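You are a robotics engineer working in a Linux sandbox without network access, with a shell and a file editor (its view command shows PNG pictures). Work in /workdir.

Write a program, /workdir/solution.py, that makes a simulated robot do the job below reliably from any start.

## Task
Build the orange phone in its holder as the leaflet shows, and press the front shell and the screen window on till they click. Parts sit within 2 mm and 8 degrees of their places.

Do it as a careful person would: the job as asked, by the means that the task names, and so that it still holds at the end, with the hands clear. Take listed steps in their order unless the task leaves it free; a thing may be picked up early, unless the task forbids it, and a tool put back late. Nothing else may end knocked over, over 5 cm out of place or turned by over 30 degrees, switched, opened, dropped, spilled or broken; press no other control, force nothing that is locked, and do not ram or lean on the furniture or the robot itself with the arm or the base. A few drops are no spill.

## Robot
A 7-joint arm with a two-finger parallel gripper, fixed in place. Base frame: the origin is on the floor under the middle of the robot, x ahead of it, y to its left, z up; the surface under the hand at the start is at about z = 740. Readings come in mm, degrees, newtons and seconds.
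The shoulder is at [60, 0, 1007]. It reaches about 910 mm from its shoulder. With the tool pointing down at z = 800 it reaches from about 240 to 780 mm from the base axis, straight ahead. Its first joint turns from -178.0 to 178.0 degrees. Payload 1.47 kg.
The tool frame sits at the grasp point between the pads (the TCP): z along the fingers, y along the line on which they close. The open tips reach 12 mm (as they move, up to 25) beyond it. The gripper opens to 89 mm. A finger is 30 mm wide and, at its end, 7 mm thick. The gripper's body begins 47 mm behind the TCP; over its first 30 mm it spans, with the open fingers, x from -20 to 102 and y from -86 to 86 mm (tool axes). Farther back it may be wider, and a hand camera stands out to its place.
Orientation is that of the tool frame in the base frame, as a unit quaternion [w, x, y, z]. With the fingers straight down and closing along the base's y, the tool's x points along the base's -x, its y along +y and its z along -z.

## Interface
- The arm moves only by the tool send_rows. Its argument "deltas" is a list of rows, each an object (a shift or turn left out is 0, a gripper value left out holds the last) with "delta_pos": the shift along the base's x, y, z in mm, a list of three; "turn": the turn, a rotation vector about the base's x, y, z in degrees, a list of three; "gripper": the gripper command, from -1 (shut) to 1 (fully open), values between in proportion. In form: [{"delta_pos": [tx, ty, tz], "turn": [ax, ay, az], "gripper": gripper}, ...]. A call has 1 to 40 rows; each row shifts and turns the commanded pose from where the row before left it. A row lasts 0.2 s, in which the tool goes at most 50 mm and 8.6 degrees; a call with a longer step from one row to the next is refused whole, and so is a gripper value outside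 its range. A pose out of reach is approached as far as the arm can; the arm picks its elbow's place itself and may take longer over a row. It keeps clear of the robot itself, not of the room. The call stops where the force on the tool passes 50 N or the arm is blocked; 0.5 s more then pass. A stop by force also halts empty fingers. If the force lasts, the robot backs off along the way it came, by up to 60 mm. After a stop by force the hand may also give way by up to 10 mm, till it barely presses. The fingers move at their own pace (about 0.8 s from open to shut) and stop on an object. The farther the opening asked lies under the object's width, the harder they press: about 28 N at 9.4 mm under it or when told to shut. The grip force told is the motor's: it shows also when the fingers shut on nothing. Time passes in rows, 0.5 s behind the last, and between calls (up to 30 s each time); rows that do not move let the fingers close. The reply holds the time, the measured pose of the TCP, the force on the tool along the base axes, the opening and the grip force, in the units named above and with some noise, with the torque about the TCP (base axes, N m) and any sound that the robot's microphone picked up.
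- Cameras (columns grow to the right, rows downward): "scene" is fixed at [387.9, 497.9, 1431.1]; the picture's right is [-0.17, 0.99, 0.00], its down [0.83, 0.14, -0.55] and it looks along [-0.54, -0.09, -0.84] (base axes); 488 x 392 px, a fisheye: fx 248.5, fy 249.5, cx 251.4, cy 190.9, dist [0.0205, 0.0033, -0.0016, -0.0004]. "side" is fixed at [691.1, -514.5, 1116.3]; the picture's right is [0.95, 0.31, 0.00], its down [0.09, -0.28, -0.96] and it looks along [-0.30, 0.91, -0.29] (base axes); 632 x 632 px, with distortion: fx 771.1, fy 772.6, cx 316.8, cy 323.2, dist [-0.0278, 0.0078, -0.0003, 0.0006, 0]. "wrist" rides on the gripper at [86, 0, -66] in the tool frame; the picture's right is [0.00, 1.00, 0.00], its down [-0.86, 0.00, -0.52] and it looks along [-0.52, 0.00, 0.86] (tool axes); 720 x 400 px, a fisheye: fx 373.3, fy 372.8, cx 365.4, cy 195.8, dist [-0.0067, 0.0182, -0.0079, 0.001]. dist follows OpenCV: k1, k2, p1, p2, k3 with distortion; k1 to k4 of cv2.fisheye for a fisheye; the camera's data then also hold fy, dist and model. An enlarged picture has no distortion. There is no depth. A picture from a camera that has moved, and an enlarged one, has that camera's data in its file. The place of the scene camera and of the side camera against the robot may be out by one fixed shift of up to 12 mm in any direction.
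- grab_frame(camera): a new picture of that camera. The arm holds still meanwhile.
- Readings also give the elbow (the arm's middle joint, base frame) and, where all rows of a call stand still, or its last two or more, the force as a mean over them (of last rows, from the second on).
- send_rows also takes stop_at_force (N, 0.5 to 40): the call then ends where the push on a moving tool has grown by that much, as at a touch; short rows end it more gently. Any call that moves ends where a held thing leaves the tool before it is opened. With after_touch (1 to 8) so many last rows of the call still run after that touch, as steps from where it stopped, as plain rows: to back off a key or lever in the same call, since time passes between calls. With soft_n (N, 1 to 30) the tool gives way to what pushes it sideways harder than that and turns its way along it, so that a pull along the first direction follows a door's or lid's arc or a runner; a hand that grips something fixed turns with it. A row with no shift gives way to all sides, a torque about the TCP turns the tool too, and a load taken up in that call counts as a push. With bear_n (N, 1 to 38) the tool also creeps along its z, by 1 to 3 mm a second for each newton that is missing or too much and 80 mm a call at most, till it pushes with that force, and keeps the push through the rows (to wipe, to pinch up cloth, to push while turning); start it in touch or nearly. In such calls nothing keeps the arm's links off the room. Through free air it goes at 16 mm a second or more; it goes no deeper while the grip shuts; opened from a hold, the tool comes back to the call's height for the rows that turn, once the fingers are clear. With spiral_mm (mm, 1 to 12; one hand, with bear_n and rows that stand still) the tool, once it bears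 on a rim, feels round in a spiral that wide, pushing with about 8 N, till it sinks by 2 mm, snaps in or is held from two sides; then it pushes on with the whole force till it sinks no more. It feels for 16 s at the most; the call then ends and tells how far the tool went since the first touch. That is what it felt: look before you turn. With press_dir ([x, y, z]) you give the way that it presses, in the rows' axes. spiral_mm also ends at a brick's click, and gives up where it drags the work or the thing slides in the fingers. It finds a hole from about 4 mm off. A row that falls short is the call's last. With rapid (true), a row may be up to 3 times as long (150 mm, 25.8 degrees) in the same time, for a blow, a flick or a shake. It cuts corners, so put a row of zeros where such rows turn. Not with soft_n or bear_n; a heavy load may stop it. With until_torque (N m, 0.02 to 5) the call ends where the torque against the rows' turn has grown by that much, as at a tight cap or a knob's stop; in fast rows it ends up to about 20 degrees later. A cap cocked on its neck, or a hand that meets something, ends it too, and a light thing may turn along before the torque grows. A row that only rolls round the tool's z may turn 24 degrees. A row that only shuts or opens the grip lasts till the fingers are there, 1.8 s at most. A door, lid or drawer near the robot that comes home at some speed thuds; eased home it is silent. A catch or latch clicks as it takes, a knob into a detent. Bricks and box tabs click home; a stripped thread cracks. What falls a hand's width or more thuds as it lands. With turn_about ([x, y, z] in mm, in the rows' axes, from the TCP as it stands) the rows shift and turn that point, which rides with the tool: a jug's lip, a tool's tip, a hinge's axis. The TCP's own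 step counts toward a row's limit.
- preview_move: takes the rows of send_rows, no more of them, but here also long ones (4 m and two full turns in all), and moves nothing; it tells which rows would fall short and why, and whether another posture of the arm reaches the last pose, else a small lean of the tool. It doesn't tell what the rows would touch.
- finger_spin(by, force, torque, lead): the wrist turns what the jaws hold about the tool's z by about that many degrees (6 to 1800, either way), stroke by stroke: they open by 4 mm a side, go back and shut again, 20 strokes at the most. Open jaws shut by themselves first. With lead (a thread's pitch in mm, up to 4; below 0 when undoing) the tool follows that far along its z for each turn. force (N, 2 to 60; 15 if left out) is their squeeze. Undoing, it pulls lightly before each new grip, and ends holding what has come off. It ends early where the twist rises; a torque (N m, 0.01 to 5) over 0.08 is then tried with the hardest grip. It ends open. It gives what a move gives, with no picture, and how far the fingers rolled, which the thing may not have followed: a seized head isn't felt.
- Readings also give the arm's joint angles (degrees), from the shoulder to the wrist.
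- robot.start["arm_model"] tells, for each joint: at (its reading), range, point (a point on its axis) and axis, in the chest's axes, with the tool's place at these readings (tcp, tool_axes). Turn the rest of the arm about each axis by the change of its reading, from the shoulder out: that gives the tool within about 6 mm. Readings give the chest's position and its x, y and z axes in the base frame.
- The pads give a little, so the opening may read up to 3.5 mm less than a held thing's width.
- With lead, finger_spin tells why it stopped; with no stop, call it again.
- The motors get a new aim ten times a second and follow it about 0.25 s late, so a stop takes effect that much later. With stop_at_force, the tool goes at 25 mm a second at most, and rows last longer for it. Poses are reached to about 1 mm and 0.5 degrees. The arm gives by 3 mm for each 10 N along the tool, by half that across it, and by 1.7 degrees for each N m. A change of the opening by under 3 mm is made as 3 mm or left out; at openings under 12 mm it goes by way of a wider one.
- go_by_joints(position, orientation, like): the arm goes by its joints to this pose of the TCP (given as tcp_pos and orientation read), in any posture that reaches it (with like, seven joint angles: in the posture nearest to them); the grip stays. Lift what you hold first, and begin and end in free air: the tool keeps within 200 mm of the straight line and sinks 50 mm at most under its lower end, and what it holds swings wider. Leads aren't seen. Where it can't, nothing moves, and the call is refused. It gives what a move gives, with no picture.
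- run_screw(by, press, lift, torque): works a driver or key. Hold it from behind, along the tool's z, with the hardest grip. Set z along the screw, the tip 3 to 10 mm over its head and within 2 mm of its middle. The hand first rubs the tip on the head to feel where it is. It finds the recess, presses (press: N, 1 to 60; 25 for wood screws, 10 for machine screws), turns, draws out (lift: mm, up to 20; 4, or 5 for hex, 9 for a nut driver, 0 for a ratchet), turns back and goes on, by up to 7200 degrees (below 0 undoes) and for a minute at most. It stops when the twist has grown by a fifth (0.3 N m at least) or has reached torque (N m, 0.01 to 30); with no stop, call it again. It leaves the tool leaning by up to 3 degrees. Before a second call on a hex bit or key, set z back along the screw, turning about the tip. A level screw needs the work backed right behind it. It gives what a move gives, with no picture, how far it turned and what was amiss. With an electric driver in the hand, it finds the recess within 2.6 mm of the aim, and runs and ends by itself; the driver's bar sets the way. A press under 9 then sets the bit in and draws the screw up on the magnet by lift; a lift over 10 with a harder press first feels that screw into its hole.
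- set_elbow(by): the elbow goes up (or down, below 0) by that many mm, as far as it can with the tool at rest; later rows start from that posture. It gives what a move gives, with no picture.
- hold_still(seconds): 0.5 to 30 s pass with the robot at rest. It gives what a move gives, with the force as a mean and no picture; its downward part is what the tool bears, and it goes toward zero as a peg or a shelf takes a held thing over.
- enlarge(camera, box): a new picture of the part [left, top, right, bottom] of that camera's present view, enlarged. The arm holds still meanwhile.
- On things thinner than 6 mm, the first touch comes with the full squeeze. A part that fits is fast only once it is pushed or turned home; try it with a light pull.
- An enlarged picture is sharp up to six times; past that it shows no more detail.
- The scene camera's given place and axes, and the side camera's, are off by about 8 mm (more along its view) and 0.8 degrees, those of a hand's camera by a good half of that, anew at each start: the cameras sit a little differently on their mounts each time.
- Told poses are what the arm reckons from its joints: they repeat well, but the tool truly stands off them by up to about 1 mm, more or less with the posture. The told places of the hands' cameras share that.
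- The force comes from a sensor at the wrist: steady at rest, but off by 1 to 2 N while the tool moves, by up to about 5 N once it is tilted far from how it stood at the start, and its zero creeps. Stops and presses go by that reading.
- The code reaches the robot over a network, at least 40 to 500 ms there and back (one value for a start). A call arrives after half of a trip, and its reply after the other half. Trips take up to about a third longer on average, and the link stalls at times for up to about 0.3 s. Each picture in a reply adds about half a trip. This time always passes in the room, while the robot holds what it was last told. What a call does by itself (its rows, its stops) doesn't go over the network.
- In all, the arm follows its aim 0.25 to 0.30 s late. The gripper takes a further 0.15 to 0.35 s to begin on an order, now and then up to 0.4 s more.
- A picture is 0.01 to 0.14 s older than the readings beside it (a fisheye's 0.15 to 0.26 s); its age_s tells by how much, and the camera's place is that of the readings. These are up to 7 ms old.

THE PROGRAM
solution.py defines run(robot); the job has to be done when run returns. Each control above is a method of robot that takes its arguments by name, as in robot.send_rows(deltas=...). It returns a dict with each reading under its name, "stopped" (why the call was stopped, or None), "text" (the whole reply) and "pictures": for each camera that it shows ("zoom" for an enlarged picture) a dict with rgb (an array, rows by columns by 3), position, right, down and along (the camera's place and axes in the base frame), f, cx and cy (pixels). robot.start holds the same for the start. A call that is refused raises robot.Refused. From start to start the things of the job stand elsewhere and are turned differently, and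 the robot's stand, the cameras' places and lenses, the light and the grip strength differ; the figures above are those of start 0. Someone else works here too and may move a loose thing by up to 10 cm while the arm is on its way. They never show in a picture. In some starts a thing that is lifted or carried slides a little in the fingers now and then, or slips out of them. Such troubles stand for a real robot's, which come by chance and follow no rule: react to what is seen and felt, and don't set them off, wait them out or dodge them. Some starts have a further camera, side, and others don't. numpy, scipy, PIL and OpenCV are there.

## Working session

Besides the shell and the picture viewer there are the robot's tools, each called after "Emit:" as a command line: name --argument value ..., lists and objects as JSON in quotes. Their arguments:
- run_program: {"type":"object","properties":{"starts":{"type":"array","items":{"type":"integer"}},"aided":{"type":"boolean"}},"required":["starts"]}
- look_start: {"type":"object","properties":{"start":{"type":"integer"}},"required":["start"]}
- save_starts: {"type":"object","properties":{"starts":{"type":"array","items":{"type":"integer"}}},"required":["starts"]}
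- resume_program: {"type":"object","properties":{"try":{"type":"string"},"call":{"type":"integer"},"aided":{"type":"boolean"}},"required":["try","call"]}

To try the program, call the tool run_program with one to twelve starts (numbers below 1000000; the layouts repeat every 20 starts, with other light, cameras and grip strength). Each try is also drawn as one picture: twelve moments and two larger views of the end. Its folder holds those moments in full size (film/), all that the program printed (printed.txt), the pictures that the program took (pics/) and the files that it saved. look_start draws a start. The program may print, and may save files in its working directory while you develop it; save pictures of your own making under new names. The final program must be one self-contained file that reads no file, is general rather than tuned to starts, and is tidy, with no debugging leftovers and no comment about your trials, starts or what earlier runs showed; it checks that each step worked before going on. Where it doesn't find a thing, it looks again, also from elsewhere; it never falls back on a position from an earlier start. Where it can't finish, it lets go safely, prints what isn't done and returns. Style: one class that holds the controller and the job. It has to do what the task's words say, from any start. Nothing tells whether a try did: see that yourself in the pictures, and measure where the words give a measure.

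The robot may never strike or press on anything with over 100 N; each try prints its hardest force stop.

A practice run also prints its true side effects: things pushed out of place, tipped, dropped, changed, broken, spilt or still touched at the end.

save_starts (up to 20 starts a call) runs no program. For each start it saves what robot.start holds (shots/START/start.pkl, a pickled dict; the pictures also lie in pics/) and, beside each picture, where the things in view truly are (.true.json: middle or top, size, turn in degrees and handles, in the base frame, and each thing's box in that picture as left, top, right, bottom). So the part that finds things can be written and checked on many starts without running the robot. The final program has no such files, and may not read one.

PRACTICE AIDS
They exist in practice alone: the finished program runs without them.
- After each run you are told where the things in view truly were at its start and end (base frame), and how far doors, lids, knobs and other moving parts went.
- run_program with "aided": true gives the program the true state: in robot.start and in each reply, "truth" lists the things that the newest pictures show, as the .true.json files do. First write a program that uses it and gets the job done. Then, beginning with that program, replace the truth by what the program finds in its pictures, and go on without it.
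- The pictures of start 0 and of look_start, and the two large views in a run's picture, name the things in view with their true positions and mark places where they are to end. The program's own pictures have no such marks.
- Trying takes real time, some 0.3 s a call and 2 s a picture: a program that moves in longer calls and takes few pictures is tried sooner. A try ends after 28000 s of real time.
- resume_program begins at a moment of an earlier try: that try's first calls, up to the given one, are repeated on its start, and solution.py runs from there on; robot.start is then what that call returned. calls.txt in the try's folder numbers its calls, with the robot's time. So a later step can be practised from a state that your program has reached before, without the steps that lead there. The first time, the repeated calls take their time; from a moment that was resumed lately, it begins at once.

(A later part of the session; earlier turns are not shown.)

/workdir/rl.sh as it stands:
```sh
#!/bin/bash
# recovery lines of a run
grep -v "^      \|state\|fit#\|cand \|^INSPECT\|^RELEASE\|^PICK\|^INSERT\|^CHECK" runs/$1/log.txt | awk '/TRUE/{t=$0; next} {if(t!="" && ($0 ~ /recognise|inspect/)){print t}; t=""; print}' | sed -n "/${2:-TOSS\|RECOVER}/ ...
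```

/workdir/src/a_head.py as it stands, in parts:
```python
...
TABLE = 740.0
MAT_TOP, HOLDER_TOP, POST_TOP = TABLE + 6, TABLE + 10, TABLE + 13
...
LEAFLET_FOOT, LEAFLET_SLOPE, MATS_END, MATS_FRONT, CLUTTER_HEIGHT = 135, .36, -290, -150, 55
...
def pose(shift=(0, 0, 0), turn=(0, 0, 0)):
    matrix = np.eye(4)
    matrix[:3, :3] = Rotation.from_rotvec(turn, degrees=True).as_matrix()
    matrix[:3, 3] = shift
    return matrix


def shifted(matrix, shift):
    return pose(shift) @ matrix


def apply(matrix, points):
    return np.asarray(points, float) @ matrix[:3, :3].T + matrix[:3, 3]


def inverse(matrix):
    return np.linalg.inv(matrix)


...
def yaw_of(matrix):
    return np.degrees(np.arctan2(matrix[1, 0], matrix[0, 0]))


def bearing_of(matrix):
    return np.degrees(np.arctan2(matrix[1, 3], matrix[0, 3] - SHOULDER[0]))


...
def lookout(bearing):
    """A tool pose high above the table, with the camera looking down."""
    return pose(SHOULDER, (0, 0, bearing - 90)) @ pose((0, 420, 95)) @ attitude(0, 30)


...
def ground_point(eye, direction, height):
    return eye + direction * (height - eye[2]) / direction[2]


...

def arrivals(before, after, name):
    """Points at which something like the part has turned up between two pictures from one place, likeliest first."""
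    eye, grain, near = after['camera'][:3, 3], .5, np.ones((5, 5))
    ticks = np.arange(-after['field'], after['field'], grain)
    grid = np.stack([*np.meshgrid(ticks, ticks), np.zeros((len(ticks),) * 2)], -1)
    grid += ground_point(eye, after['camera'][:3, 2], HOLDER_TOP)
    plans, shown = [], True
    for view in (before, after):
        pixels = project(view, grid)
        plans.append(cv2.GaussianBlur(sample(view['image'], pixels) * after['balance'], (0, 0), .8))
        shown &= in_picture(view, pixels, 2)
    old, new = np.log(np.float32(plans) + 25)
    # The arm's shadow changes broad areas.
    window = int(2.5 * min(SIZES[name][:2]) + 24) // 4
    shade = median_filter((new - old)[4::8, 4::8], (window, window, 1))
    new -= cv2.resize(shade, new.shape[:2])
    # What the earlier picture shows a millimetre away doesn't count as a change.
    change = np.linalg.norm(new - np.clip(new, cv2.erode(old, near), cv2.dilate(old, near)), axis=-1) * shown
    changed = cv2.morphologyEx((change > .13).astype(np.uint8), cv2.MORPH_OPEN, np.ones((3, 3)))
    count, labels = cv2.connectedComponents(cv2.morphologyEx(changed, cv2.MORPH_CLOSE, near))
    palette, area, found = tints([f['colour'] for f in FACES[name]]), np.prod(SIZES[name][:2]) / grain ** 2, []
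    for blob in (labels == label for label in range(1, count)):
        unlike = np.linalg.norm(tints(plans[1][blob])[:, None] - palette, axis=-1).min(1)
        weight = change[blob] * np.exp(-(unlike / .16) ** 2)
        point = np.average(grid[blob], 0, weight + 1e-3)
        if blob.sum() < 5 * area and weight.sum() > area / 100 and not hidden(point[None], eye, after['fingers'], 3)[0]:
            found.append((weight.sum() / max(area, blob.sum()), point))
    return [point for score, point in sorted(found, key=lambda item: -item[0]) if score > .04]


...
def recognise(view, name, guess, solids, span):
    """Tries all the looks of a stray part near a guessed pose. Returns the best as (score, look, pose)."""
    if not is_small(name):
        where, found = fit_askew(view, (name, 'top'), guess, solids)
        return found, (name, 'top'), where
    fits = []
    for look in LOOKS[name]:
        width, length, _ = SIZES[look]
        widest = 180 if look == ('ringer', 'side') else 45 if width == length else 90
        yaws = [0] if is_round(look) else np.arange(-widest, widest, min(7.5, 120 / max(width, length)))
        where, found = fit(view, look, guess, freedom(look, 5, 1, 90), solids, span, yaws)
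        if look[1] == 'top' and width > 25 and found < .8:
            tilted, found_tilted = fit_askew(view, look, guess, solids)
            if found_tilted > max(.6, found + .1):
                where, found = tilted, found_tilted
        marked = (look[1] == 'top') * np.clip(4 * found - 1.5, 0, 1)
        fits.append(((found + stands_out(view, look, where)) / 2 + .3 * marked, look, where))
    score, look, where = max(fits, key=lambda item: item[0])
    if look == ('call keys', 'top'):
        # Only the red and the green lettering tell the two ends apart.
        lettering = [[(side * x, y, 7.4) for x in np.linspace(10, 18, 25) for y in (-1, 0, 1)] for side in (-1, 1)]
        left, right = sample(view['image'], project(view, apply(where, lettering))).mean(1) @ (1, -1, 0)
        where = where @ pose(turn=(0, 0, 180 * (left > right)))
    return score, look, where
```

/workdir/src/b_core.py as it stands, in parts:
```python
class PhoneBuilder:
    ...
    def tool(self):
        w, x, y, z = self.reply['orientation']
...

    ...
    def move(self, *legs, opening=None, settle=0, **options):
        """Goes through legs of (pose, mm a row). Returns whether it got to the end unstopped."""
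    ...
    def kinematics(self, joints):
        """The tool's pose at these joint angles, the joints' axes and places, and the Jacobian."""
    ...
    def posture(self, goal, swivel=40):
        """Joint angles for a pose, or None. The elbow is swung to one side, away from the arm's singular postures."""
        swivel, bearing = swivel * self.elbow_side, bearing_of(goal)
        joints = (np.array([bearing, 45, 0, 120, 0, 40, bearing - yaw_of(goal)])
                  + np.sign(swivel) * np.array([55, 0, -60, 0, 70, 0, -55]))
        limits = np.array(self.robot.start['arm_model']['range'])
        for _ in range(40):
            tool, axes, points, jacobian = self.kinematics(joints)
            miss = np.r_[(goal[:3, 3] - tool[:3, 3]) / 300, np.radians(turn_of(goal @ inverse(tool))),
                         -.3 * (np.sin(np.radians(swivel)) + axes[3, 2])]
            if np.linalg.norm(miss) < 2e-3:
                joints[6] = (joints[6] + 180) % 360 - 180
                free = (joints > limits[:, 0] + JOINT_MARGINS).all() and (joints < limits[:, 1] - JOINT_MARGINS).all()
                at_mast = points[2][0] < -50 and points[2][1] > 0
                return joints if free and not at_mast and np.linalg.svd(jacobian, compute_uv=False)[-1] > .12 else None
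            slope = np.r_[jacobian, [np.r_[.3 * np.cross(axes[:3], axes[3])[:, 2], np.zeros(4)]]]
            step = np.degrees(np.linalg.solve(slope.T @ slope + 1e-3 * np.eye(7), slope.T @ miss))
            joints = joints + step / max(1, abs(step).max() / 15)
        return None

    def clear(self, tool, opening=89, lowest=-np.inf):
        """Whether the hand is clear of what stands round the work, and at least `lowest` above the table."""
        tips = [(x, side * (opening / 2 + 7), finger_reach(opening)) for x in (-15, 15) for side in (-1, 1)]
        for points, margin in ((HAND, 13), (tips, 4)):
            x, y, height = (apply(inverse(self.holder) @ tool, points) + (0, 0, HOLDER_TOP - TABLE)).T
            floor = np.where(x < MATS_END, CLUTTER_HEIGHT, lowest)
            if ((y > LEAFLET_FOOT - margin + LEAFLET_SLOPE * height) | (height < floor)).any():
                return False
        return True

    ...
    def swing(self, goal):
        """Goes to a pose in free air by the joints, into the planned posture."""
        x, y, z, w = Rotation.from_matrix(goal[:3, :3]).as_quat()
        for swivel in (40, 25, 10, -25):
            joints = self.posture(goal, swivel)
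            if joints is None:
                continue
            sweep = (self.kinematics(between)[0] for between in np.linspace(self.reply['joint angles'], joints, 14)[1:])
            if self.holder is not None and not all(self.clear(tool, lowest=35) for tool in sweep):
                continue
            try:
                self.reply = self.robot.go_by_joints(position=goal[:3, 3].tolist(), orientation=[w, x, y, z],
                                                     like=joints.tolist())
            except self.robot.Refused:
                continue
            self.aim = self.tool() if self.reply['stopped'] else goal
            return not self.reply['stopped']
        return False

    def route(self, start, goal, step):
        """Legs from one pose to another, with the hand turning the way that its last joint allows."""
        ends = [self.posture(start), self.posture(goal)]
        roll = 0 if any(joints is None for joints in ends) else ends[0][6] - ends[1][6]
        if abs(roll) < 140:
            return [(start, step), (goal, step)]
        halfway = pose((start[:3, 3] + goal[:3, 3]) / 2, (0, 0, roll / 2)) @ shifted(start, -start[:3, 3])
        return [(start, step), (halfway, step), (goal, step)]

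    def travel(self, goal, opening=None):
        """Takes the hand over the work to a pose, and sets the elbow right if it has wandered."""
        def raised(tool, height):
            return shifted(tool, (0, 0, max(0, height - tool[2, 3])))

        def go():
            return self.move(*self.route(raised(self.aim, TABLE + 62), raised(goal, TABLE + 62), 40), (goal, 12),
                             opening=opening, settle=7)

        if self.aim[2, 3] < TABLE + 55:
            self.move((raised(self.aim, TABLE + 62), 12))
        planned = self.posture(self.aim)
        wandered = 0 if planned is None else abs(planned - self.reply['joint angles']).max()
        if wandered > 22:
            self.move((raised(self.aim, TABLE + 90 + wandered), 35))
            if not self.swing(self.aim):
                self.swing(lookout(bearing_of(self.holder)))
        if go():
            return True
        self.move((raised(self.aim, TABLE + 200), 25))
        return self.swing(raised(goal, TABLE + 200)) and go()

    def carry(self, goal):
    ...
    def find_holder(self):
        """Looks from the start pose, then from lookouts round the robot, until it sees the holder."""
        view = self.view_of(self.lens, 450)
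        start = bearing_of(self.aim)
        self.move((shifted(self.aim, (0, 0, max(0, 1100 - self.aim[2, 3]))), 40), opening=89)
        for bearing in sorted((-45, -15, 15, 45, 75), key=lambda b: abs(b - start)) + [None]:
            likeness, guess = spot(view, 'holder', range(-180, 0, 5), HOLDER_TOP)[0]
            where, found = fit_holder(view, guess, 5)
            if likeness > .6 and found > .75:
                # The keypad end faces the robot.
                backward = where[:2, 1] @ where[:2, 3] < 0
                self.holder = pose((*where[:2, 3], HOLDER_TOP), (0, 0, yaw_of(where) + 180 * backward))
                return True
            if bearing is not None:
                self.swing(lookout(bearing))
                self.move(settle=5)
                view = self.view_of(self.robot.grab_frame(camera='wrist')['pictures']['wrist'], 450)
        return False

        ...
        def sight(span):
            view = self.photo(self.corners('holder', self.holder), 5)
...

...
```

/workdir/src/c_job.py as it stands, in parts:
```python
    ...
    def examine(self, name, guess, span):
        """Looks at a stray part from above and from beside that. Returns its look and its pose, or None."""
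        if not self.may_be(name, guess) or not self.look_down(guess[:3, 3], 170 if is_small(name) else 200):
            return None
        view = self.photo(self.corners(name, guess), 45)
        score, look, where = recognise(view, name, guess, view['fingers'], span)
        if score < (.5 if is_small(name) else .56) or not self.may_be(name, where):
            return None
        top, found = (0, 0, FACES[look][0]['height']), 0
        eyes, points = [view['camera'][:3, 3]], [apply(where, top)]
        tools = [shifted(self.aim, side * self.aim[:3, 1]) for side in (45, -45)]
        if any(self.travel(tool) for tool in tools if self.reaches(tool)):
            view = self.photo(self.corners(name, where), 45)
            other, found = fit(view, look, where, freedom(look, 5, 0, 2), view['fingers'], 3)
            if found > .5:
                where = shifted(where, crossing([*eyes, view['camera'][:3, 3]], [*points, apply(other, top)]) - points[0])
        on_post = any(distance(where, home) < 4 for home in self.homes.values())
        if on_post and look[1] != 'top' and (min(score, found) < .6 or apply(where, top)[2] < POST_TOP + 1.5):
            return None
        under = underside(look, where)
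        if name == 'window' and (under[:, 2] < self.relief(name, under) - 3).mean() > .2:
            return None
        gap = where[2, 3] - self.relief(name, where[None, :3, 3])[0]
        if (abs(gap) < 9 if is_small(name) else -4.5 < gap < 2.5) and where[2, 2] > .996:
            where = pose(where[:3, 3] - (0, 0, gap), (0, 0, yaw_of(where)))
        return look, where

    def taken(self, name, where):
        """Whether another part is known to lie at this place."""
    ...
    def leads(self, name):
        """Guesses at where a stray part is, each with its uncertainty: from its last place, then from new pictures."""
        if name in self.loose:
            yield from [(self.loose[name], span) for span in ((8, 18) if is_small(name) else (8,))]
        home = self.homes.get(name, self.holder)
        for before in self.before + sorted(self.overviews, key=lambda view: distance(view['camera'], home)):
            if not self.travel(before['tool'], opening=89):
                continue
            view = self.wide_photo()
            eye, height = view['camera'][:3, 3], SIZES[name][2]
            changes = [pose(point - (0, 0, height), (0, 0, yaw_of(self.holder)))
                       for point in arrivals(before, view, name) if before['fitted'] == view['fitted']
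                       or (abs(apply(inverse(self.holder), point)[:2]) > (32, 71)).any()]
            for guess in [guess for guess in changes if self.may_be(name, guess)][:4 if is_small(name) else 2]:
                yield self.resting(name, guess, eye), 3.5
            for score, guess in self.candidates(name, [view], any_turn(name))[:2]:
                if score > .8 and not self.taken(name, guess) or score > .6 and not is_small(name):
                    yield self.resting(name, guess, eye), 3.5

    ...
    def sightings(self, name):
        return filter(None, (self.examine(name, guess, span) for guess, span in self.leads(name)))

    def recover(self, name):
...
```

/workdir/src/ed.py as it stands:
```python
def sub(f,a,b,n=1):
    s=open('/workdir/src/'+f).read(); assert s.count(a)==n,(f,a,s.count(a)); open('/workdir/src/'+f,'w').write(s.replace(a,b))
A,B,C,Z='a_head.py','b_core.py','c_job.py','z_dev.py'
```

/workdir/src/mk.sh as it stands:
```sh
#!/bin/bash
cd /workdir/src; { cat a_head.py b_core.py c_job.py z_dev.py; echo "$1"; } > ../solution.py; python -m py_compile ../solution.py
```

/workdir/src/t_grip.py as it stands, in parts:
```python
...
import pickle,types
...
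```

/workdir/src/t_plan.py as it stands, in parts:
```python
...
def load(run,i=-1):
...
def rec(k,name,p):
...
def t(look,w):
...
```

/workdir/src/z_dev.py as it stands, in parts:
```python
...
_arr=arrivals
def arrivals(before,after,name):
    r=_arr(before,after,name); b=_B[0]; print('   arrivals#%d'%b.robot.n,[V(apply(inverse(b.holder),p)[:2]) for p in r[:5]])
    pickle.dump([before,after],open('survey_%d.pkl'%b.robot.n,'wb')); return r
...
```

```bash
cd /workdir/src && cat > /tmp/e.py <<'E'
from ed import *
sub(B,'''    def clear(self, tool, opening=89, lowest=-np.inf):
        """Whether the hand is clear of what stands round the work, and at least `lowest` above the table."""
''','''    def clear(self, tool, opening=89):
        """Whether the hand is clear of what stands round the work."""
''')
sub(B,'''            floor = np.where(x < MATS_END, CLUTTER_HEIGHT, lowest)
            if ((y > LEAFLET_FOOT - margin + LEAFLET_SLOPE * height) | (height < floor)).any():
''','''            if ((y > LEAFLET_FOOT - margin + LEAFLET_SLOPE * height) | (x < MATS_END) & (height < CLUTTER_HEIGHT)).any():
''')
sub(B,"all(self.clear(tool, lowest=35) for tool in sweep)","all(map(self.clear, sweep))")
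sub(B,'''np.linalg.svd(jacobian, compute_uv=False)[-1] > .12''','''np.linalg.norm(jacobian, -2) > .12''')
sub(B,'''        """Takes the hand over the work to a pose, and sets the elbow right if it has wandered."""
        def raised(tool, height):
            return shifted(tool, (0, 0, max(0, height - tool[2, 3])))

        def go():''','''        """Takes the hand over the work to a pose. Returns whether it got there."""
        def go():''')
sub(B,'''        if self.aim[2, 3] < TABLE + 55:
            self.move((raised(self.aim, TABLE + 62), 12))
        planned = self.posture(self.aim)
        wandered = 0 if planned is None else abs(planned - self.reply['joint angles']).max()
        if wandered > 22:
            self.move((raised(self.aim, TABLE + 90 + wandered), 35))
            if not self.swing(self.aim):
                self.swing(lookout(bearing_of(self.holder)))
        if go():
            return True
        self.move((raised(self.aim, TABLE + 200), 25))
        return self.swing(raised(goal, TABLE + 200)) and go()
''','''        if self.aim[2, 3] < TABLE + 55:
            self.move((raised(self.aim, TABLE + 62), 12))
        self.unwind()
        if not go():
            self.move((raised(self.aim, TABLE + 200), 25))
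            return self.swing(raised(goal, TABLE + 200)) and go()
        singular = np.linalg.norm(self.kinematics(np.array(self.reply['joint angles']))[3], -2) < .08
        return go() if singular and goal[2, 3] < TABLE + 90 and self.unwind() else True
''')
sub(B,'''    def route(self, start, goal, step):''','''    def unwind(self):
        """Rises and sets the elbow right, if it has wandered. Returns whether it had."""
        planned = self.posture(self.aim)
        wandered = 0 if planned is None else abs(planned - self.reply['joint angles']).max()
        if wandered > 22:
            self.move((raised(self.aim, TABLE + 90 + wandered), 35))
            if not self.swing(self.aim):
                self.swing(lookout(bearing_of(self.holder)))
        return wandered > 22

    def route(self, start, goal, step):''')
sub(B,"self.move((shifted(self.aim, (0, 0, max(0, 1100 - self.aim[2, 3]))), 40)","self.move((raised(self.aim, 1100), 40)",2)
sub(A,'''def apply(matrix, points):''','''def raised(matrix, height):
    return shifted(matrix, (0, 0, max(0, height - matrix[2, 3])))


def apply(matrix, points):''')
sub(A,'''def arrivals(before, after, name):
    """Points at which something like the part has turned up between two pictures from one place, likeliest first."""
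''','''def arrivals(before, after, name, known):
    """Points at which something like the part has turned up between two pictures from one place, likeliest first.

    `known` holds the corners of the things that are known to have come or gone.
    """
''')
sub(A,'''    changed = cv2.morphologyEx((change > .13).astype(np.uint8), cv2.MORPH_OPEN, np.ones((3, 3)))
''','''    changed = (change > .13).astype(np.uint8)
    for corners in known:
        spots = np.array([ground_point(eye, corner - eye, HOLDER_TOP) for corner in corners]) - grid[0, 0]
        hull = cv2.convexHull(np.int32(spots[:, :2] / grain))
        cv2.polylines(cv2.fillConvexPoly(changed, hull, 0), [hull], True, 0, 7)
    changed = cv2.morphologyEx(changed, cv2.MORPH_OPEN, np.ones((3, 3)))
''')
sub(C,'''            changes = [pose(point - (0, 0, height), (0, 0, yaw_of(self.holder)))
                       for point in arrivals(before, view, name) if before['fitted'] == view['fitted']
                       or (abs(apply(inverse(self.holder), point)[:2]) > (32, 71)).any()]
''','''            known = [self.corners(other, place) for other in view['fitted'] - before['fitted']
                     for place in (self.homes.get(other, self.place(other)), self.place(other))]
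            changes = [pose(point - (0, 0, height), (0, 0, yaw_of(self.holder))) for point in arrivals(before, view, name, known)]
''')
sub(C,'''Returns its look and its pose, or None."""''','''Returns a score, its look and its pose, or None."""''')
sub(C,'''        return look, where

    def taken''','''        return score, look, where

    def taken''')
sub(C,'''        return filter(None, (self.examine(name, guess, span) for guess, span in self.leads(name)))
''','''        """Sights of a stray part as (look, pose). Doubtful ones wait till all leads have been followed."""
        doubtful = []
        for score, look, where in filter(None, (self.examine(name, guess, span) for guess, span in self.leads(name))):
            if score > .68:
                yield look, where
            elif not self.taken(name, where):
                doubtful.append((score, look, where))
        yield from (sight[1:] for sight in sorted(doubtful, key=lambda sight: -sight[0]))
''')
sub(Z,'''def arrivals(before,after,name):
    r=_arr(before,after,name)''','''def arrivals(before,after,name,known):
    r=_arr(before,after,name,known)''')
E
PYTHONPATH=. python /tmp/e.py; cat > t_kn.py <<'E'
exec(open('/workdir/src/t_plan.py').read().split("if __name__=='__main__':\n    load")[0])
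load('033_start1148',634)
for k in (636,638,650,660,668):
    before,view=pickle.load(open(R+'/survey_%d.pkl'%k,'rb'))
    known=[b.corners(o,p) for o in view['fitted']-before['fitted'] for p in (b.homes[o],b.place(o))]
    print(k,[apply(inverse(b.holder),p)[:2].round().tolist() for p in arrivals(before,view,'earpiece',known)[:6]])
t(*rec(210,'earpiece',(-37,-22,0)))
E
ls ../runs/033_start1148/state_6*; python t_kn.py
```

```text
../runs/033_start1148/state_62.pkl
../runs/033_start1148/state_620.pkl
../runs/033_start1148/state_631.pkl
../runs/033_start1148/state_634.pkl
../runs/033_start1148/state_69.pkl
636 []
638 [[102.0, 61.0]]
650 [[225.0, 130.0], [173.0, 130.0], [138.0, 131.0]]
660 [[-117.0, -142.0]]
668 [[-36.0, -16.0], [-4.0, 71.0], [-124.0, -60.0], [-109.0, -179.0], [-203.0, 113.0], [-244.0, 180.0]]
rec 210 1.04 ('earpiece', 'top') [-36.5 -22.1  -0.7] [ 0.   0.  69.6]
('earpiece', 'top') [-36.5 -22.1  -0.7] firm [(15, 20), (15, 10)] weak True [([-40.0, -18.0, -0.0], [0.0, -0.0, 70.0]), ([-36.0, -14.0, -0.0], [0.0, -0.0, 70.0])] 3s
```

```bash
cd /workdir && grep -c "inspect None" runs/*/log.txt | grep -v ":0" | tr '\n' ' '; echo; for r in 1140 1146 1149; do ./rl.sh 033_start$r | grep -A9 "^RECOVER" | grep -v "^EXAMINE\|touch" | cut -c1-120 | head -16; done; du -sh runs; df -h /workdir | tail -1
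```

```text
runs/016_start0/log.txt:7 runs/016_start1/log.txt:5 runs/016_start14/log.txt:6 runs/016_start15/log.txt:5 runs/016_start7/log.txt:5 runs/016_start9/log.txt:7 runs/017_start15/log.txt:5 runs/018_start22/log.txt:5 runs/018_start27/log.txt:5 runs/018_start31/log.txt:5 runs/018_start34/log.txt:6 runs/018_start36/log.txt:5 runs/018_start38/log.txt:5 runs/019_start22/log.txt:7 runs/019_start34/log.txt:7 runs/020_start22/log.txt:6 runs/020_start31/log.txt:1 runs/020_start34/log.txt:1 runs/020_start36/log.txt:1 runs/023_start40/log.txt:4 runs/023_start42/log.txt:6 runs/023_start43/log.txt:2 runs/023_start44/log.txt:6 runs/023_start45/log.txt:5 runs/023_start46/log.txt:6 runs/023_start48/log.txt:6 runs/023_start50/log.txt:1 runs/023_start55/log.txt:6 runs/023_start57/log.txt:6 runs/023_start59/log.txt:7 runs/024_start66/log.txt:16 runs/024_start70/log.txt:7 runs/024_start74/log.txt:7 runs/024_start77/log.txt:6 runs/025_start80/log.txt:1 runs/025_start82/log.txt:1 runs/025_start84/log.txt:11 runs/025_start85/log.txt:3 runs/025_start86/log.txt:6 runs/025_start89/log.txt:6 runs/025_start91/log.txt:4 runs/025_start93/log.txt:7 runs/025_start96/log.txt:44 runs/025_start98/log.txt:7 runs/025_start99/log.txt:1 runs/026_start1003/log.txt:1 runs/026_start1009/log.txt:4 runs/028_start1043/log.txt:4 runs/028_start1058/log.txt:1 runs/029_start1061/log.txt:1 runs/029_start1064/log.txt:3 runs/032_start1108/log.txt:1 runs/032_start1109/log.txt:1 runs/033_start1148/log.txt:1 
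RECOVER cell
   arrivals#92 ['[55.5 33]', '[94.0 69]']
   recognise 0.8 top [52.6 34.4 -0][-1.3 14.4 3]
   examine ('top', '[52.6 34.2 -0][-1.3 14.4 3]')
RESCUE ('cell', 'top') [52.6 34.2 -0][-1.3 14.4 3] 0
   grips [(90, 20, 0, '0.5'), (90, 32, 0, '0.5'), (90, 45, 0, '0.5'), (90, 10, 0, '0.5'), (-270, 20, 0, '0.3')]
--
RECOVER earpiece
   arrivals#495 ['[54.6 -32]']
   recognise 0.9 back [53.4 -31.5 -12][0.0 0.0 -51]
   examine ('back', '[53.5 -31.6 -9][0.0 0.0 -51]')
RESCUE ('earpiece', 'back') [53.5 -31.6 -9][0.0 0.0 -51] 0
   grips [(-30, 32, 0, '0.9'), (-210, 45, 0, '0.5'), (-30, 45, 0, '1.8'), (-30, 20, 0, '2.9'), (-60, 32, 0, '3.1')]
   recognise 0.7 back [52.5 -21.7 -10][0.0 0.0 -19]
RECOVER cell
   arrivals#88 ['[43.8 23]', '[91.1 79]']
   recognise 0.8 top [40.2 23.8 0][0.5 29.1 -0]
   examine ('top', '[40.2 23.7 1][0.5 29.1 -0]')
RESCUE ('cell', 'top') [40.2 23.7 1][0.5 29.1 -0] 0
   grips [(90, 20, 0, '0.5'), (90, 32, 0, '0.5'), (90, 45, 0, '0.5'), (90, 10, 0, '0.5'), (90, 20, 0, '0.4')]
RECOVER call keys
   arrivals#541 ['[17.1 -10]', '[-7.6 -17]', '[-118.2 -144]']
   recognise 1.1 top [0.8 -14.3 8][0.0 0.0 -0]
   examine ('top', '[0.8 -14.4 11][0.0 0.0 -0]')
   check True
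   recover True
REVIEW
11G	runs
/dev/vda        252G   13G   69G  16% /
```

```bash
cd /workdir && python - <<'E'
import cv2,numpy as np,glob
T=[]
for d in sorted(glob.glob('/workdir/runs/033_*')):
    f=sorted(glob.glob(d+'/img*.jpg'))[-1]; im=cv2.resize(cv2.imread(f),(400,400)); cv2.putText(im,d[-4:],(5,20),0,.7,(0,255,255),2); T.append(im[:,60:340])
cv2.imwrite('/workdir/v/a.png',np.vstack([np.hstack(T[:6]),np.hstack(T[6:])]))
E
```

```text
(no output)
```

View /workdir/v/a.png

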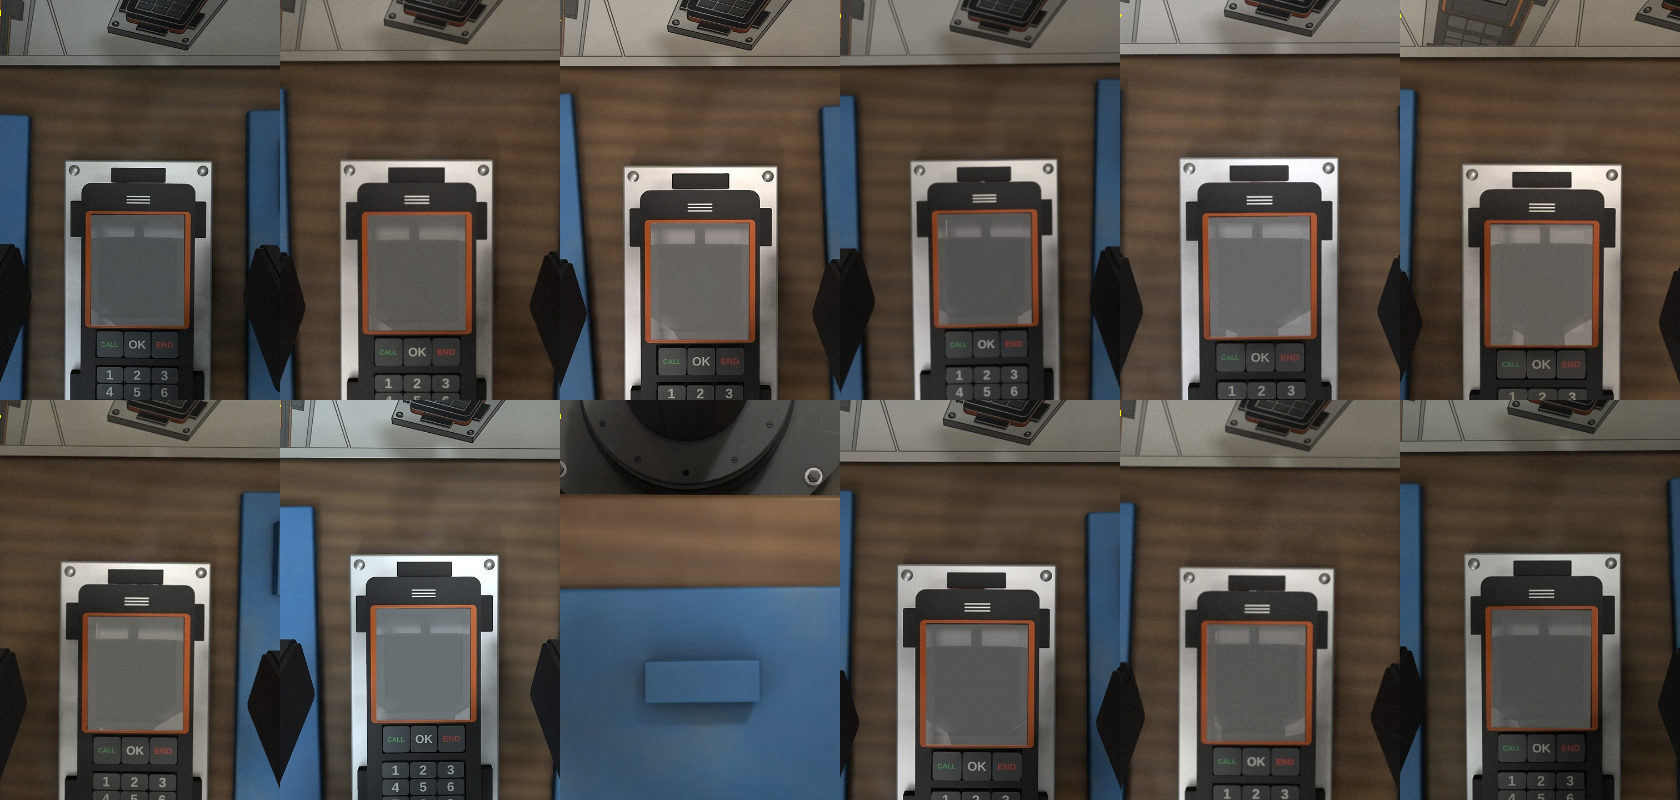

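```bash
cd /workdir && for f in runs/033_*/log.txt; do echo -n "${f:14:4} "; awk '/^ASSEMBLE/{n=$2} /heard/{match($0,/heard.: .[^}]*/); printf "%s:%s; ", n, substr($0,RSTART+9,RLENGTH-10)} END{print ""}' $f; done | cut -c1-220; rm -rf runs/00* runs/01* runs/02[0-4]*; cd src; ./mk.sh "GOON=False"
```

```text
1140 shell:snap; window:snap; 
1141 shell:snap; window:snap; 
1142 shell:snap; window:snap; 
1143 shell:snap; window:snap; 
1144 shell:snap; window:snap; 
1145 shell:snap; window:snap; 
1146 shell:snap; window:snap; 
1147 shell:snap; window:snap; 
1148 
1149 shell:snap; window:snap; 
1150 shell:snap; window:snap; 
1151 shell:snap; window:snap; 
```

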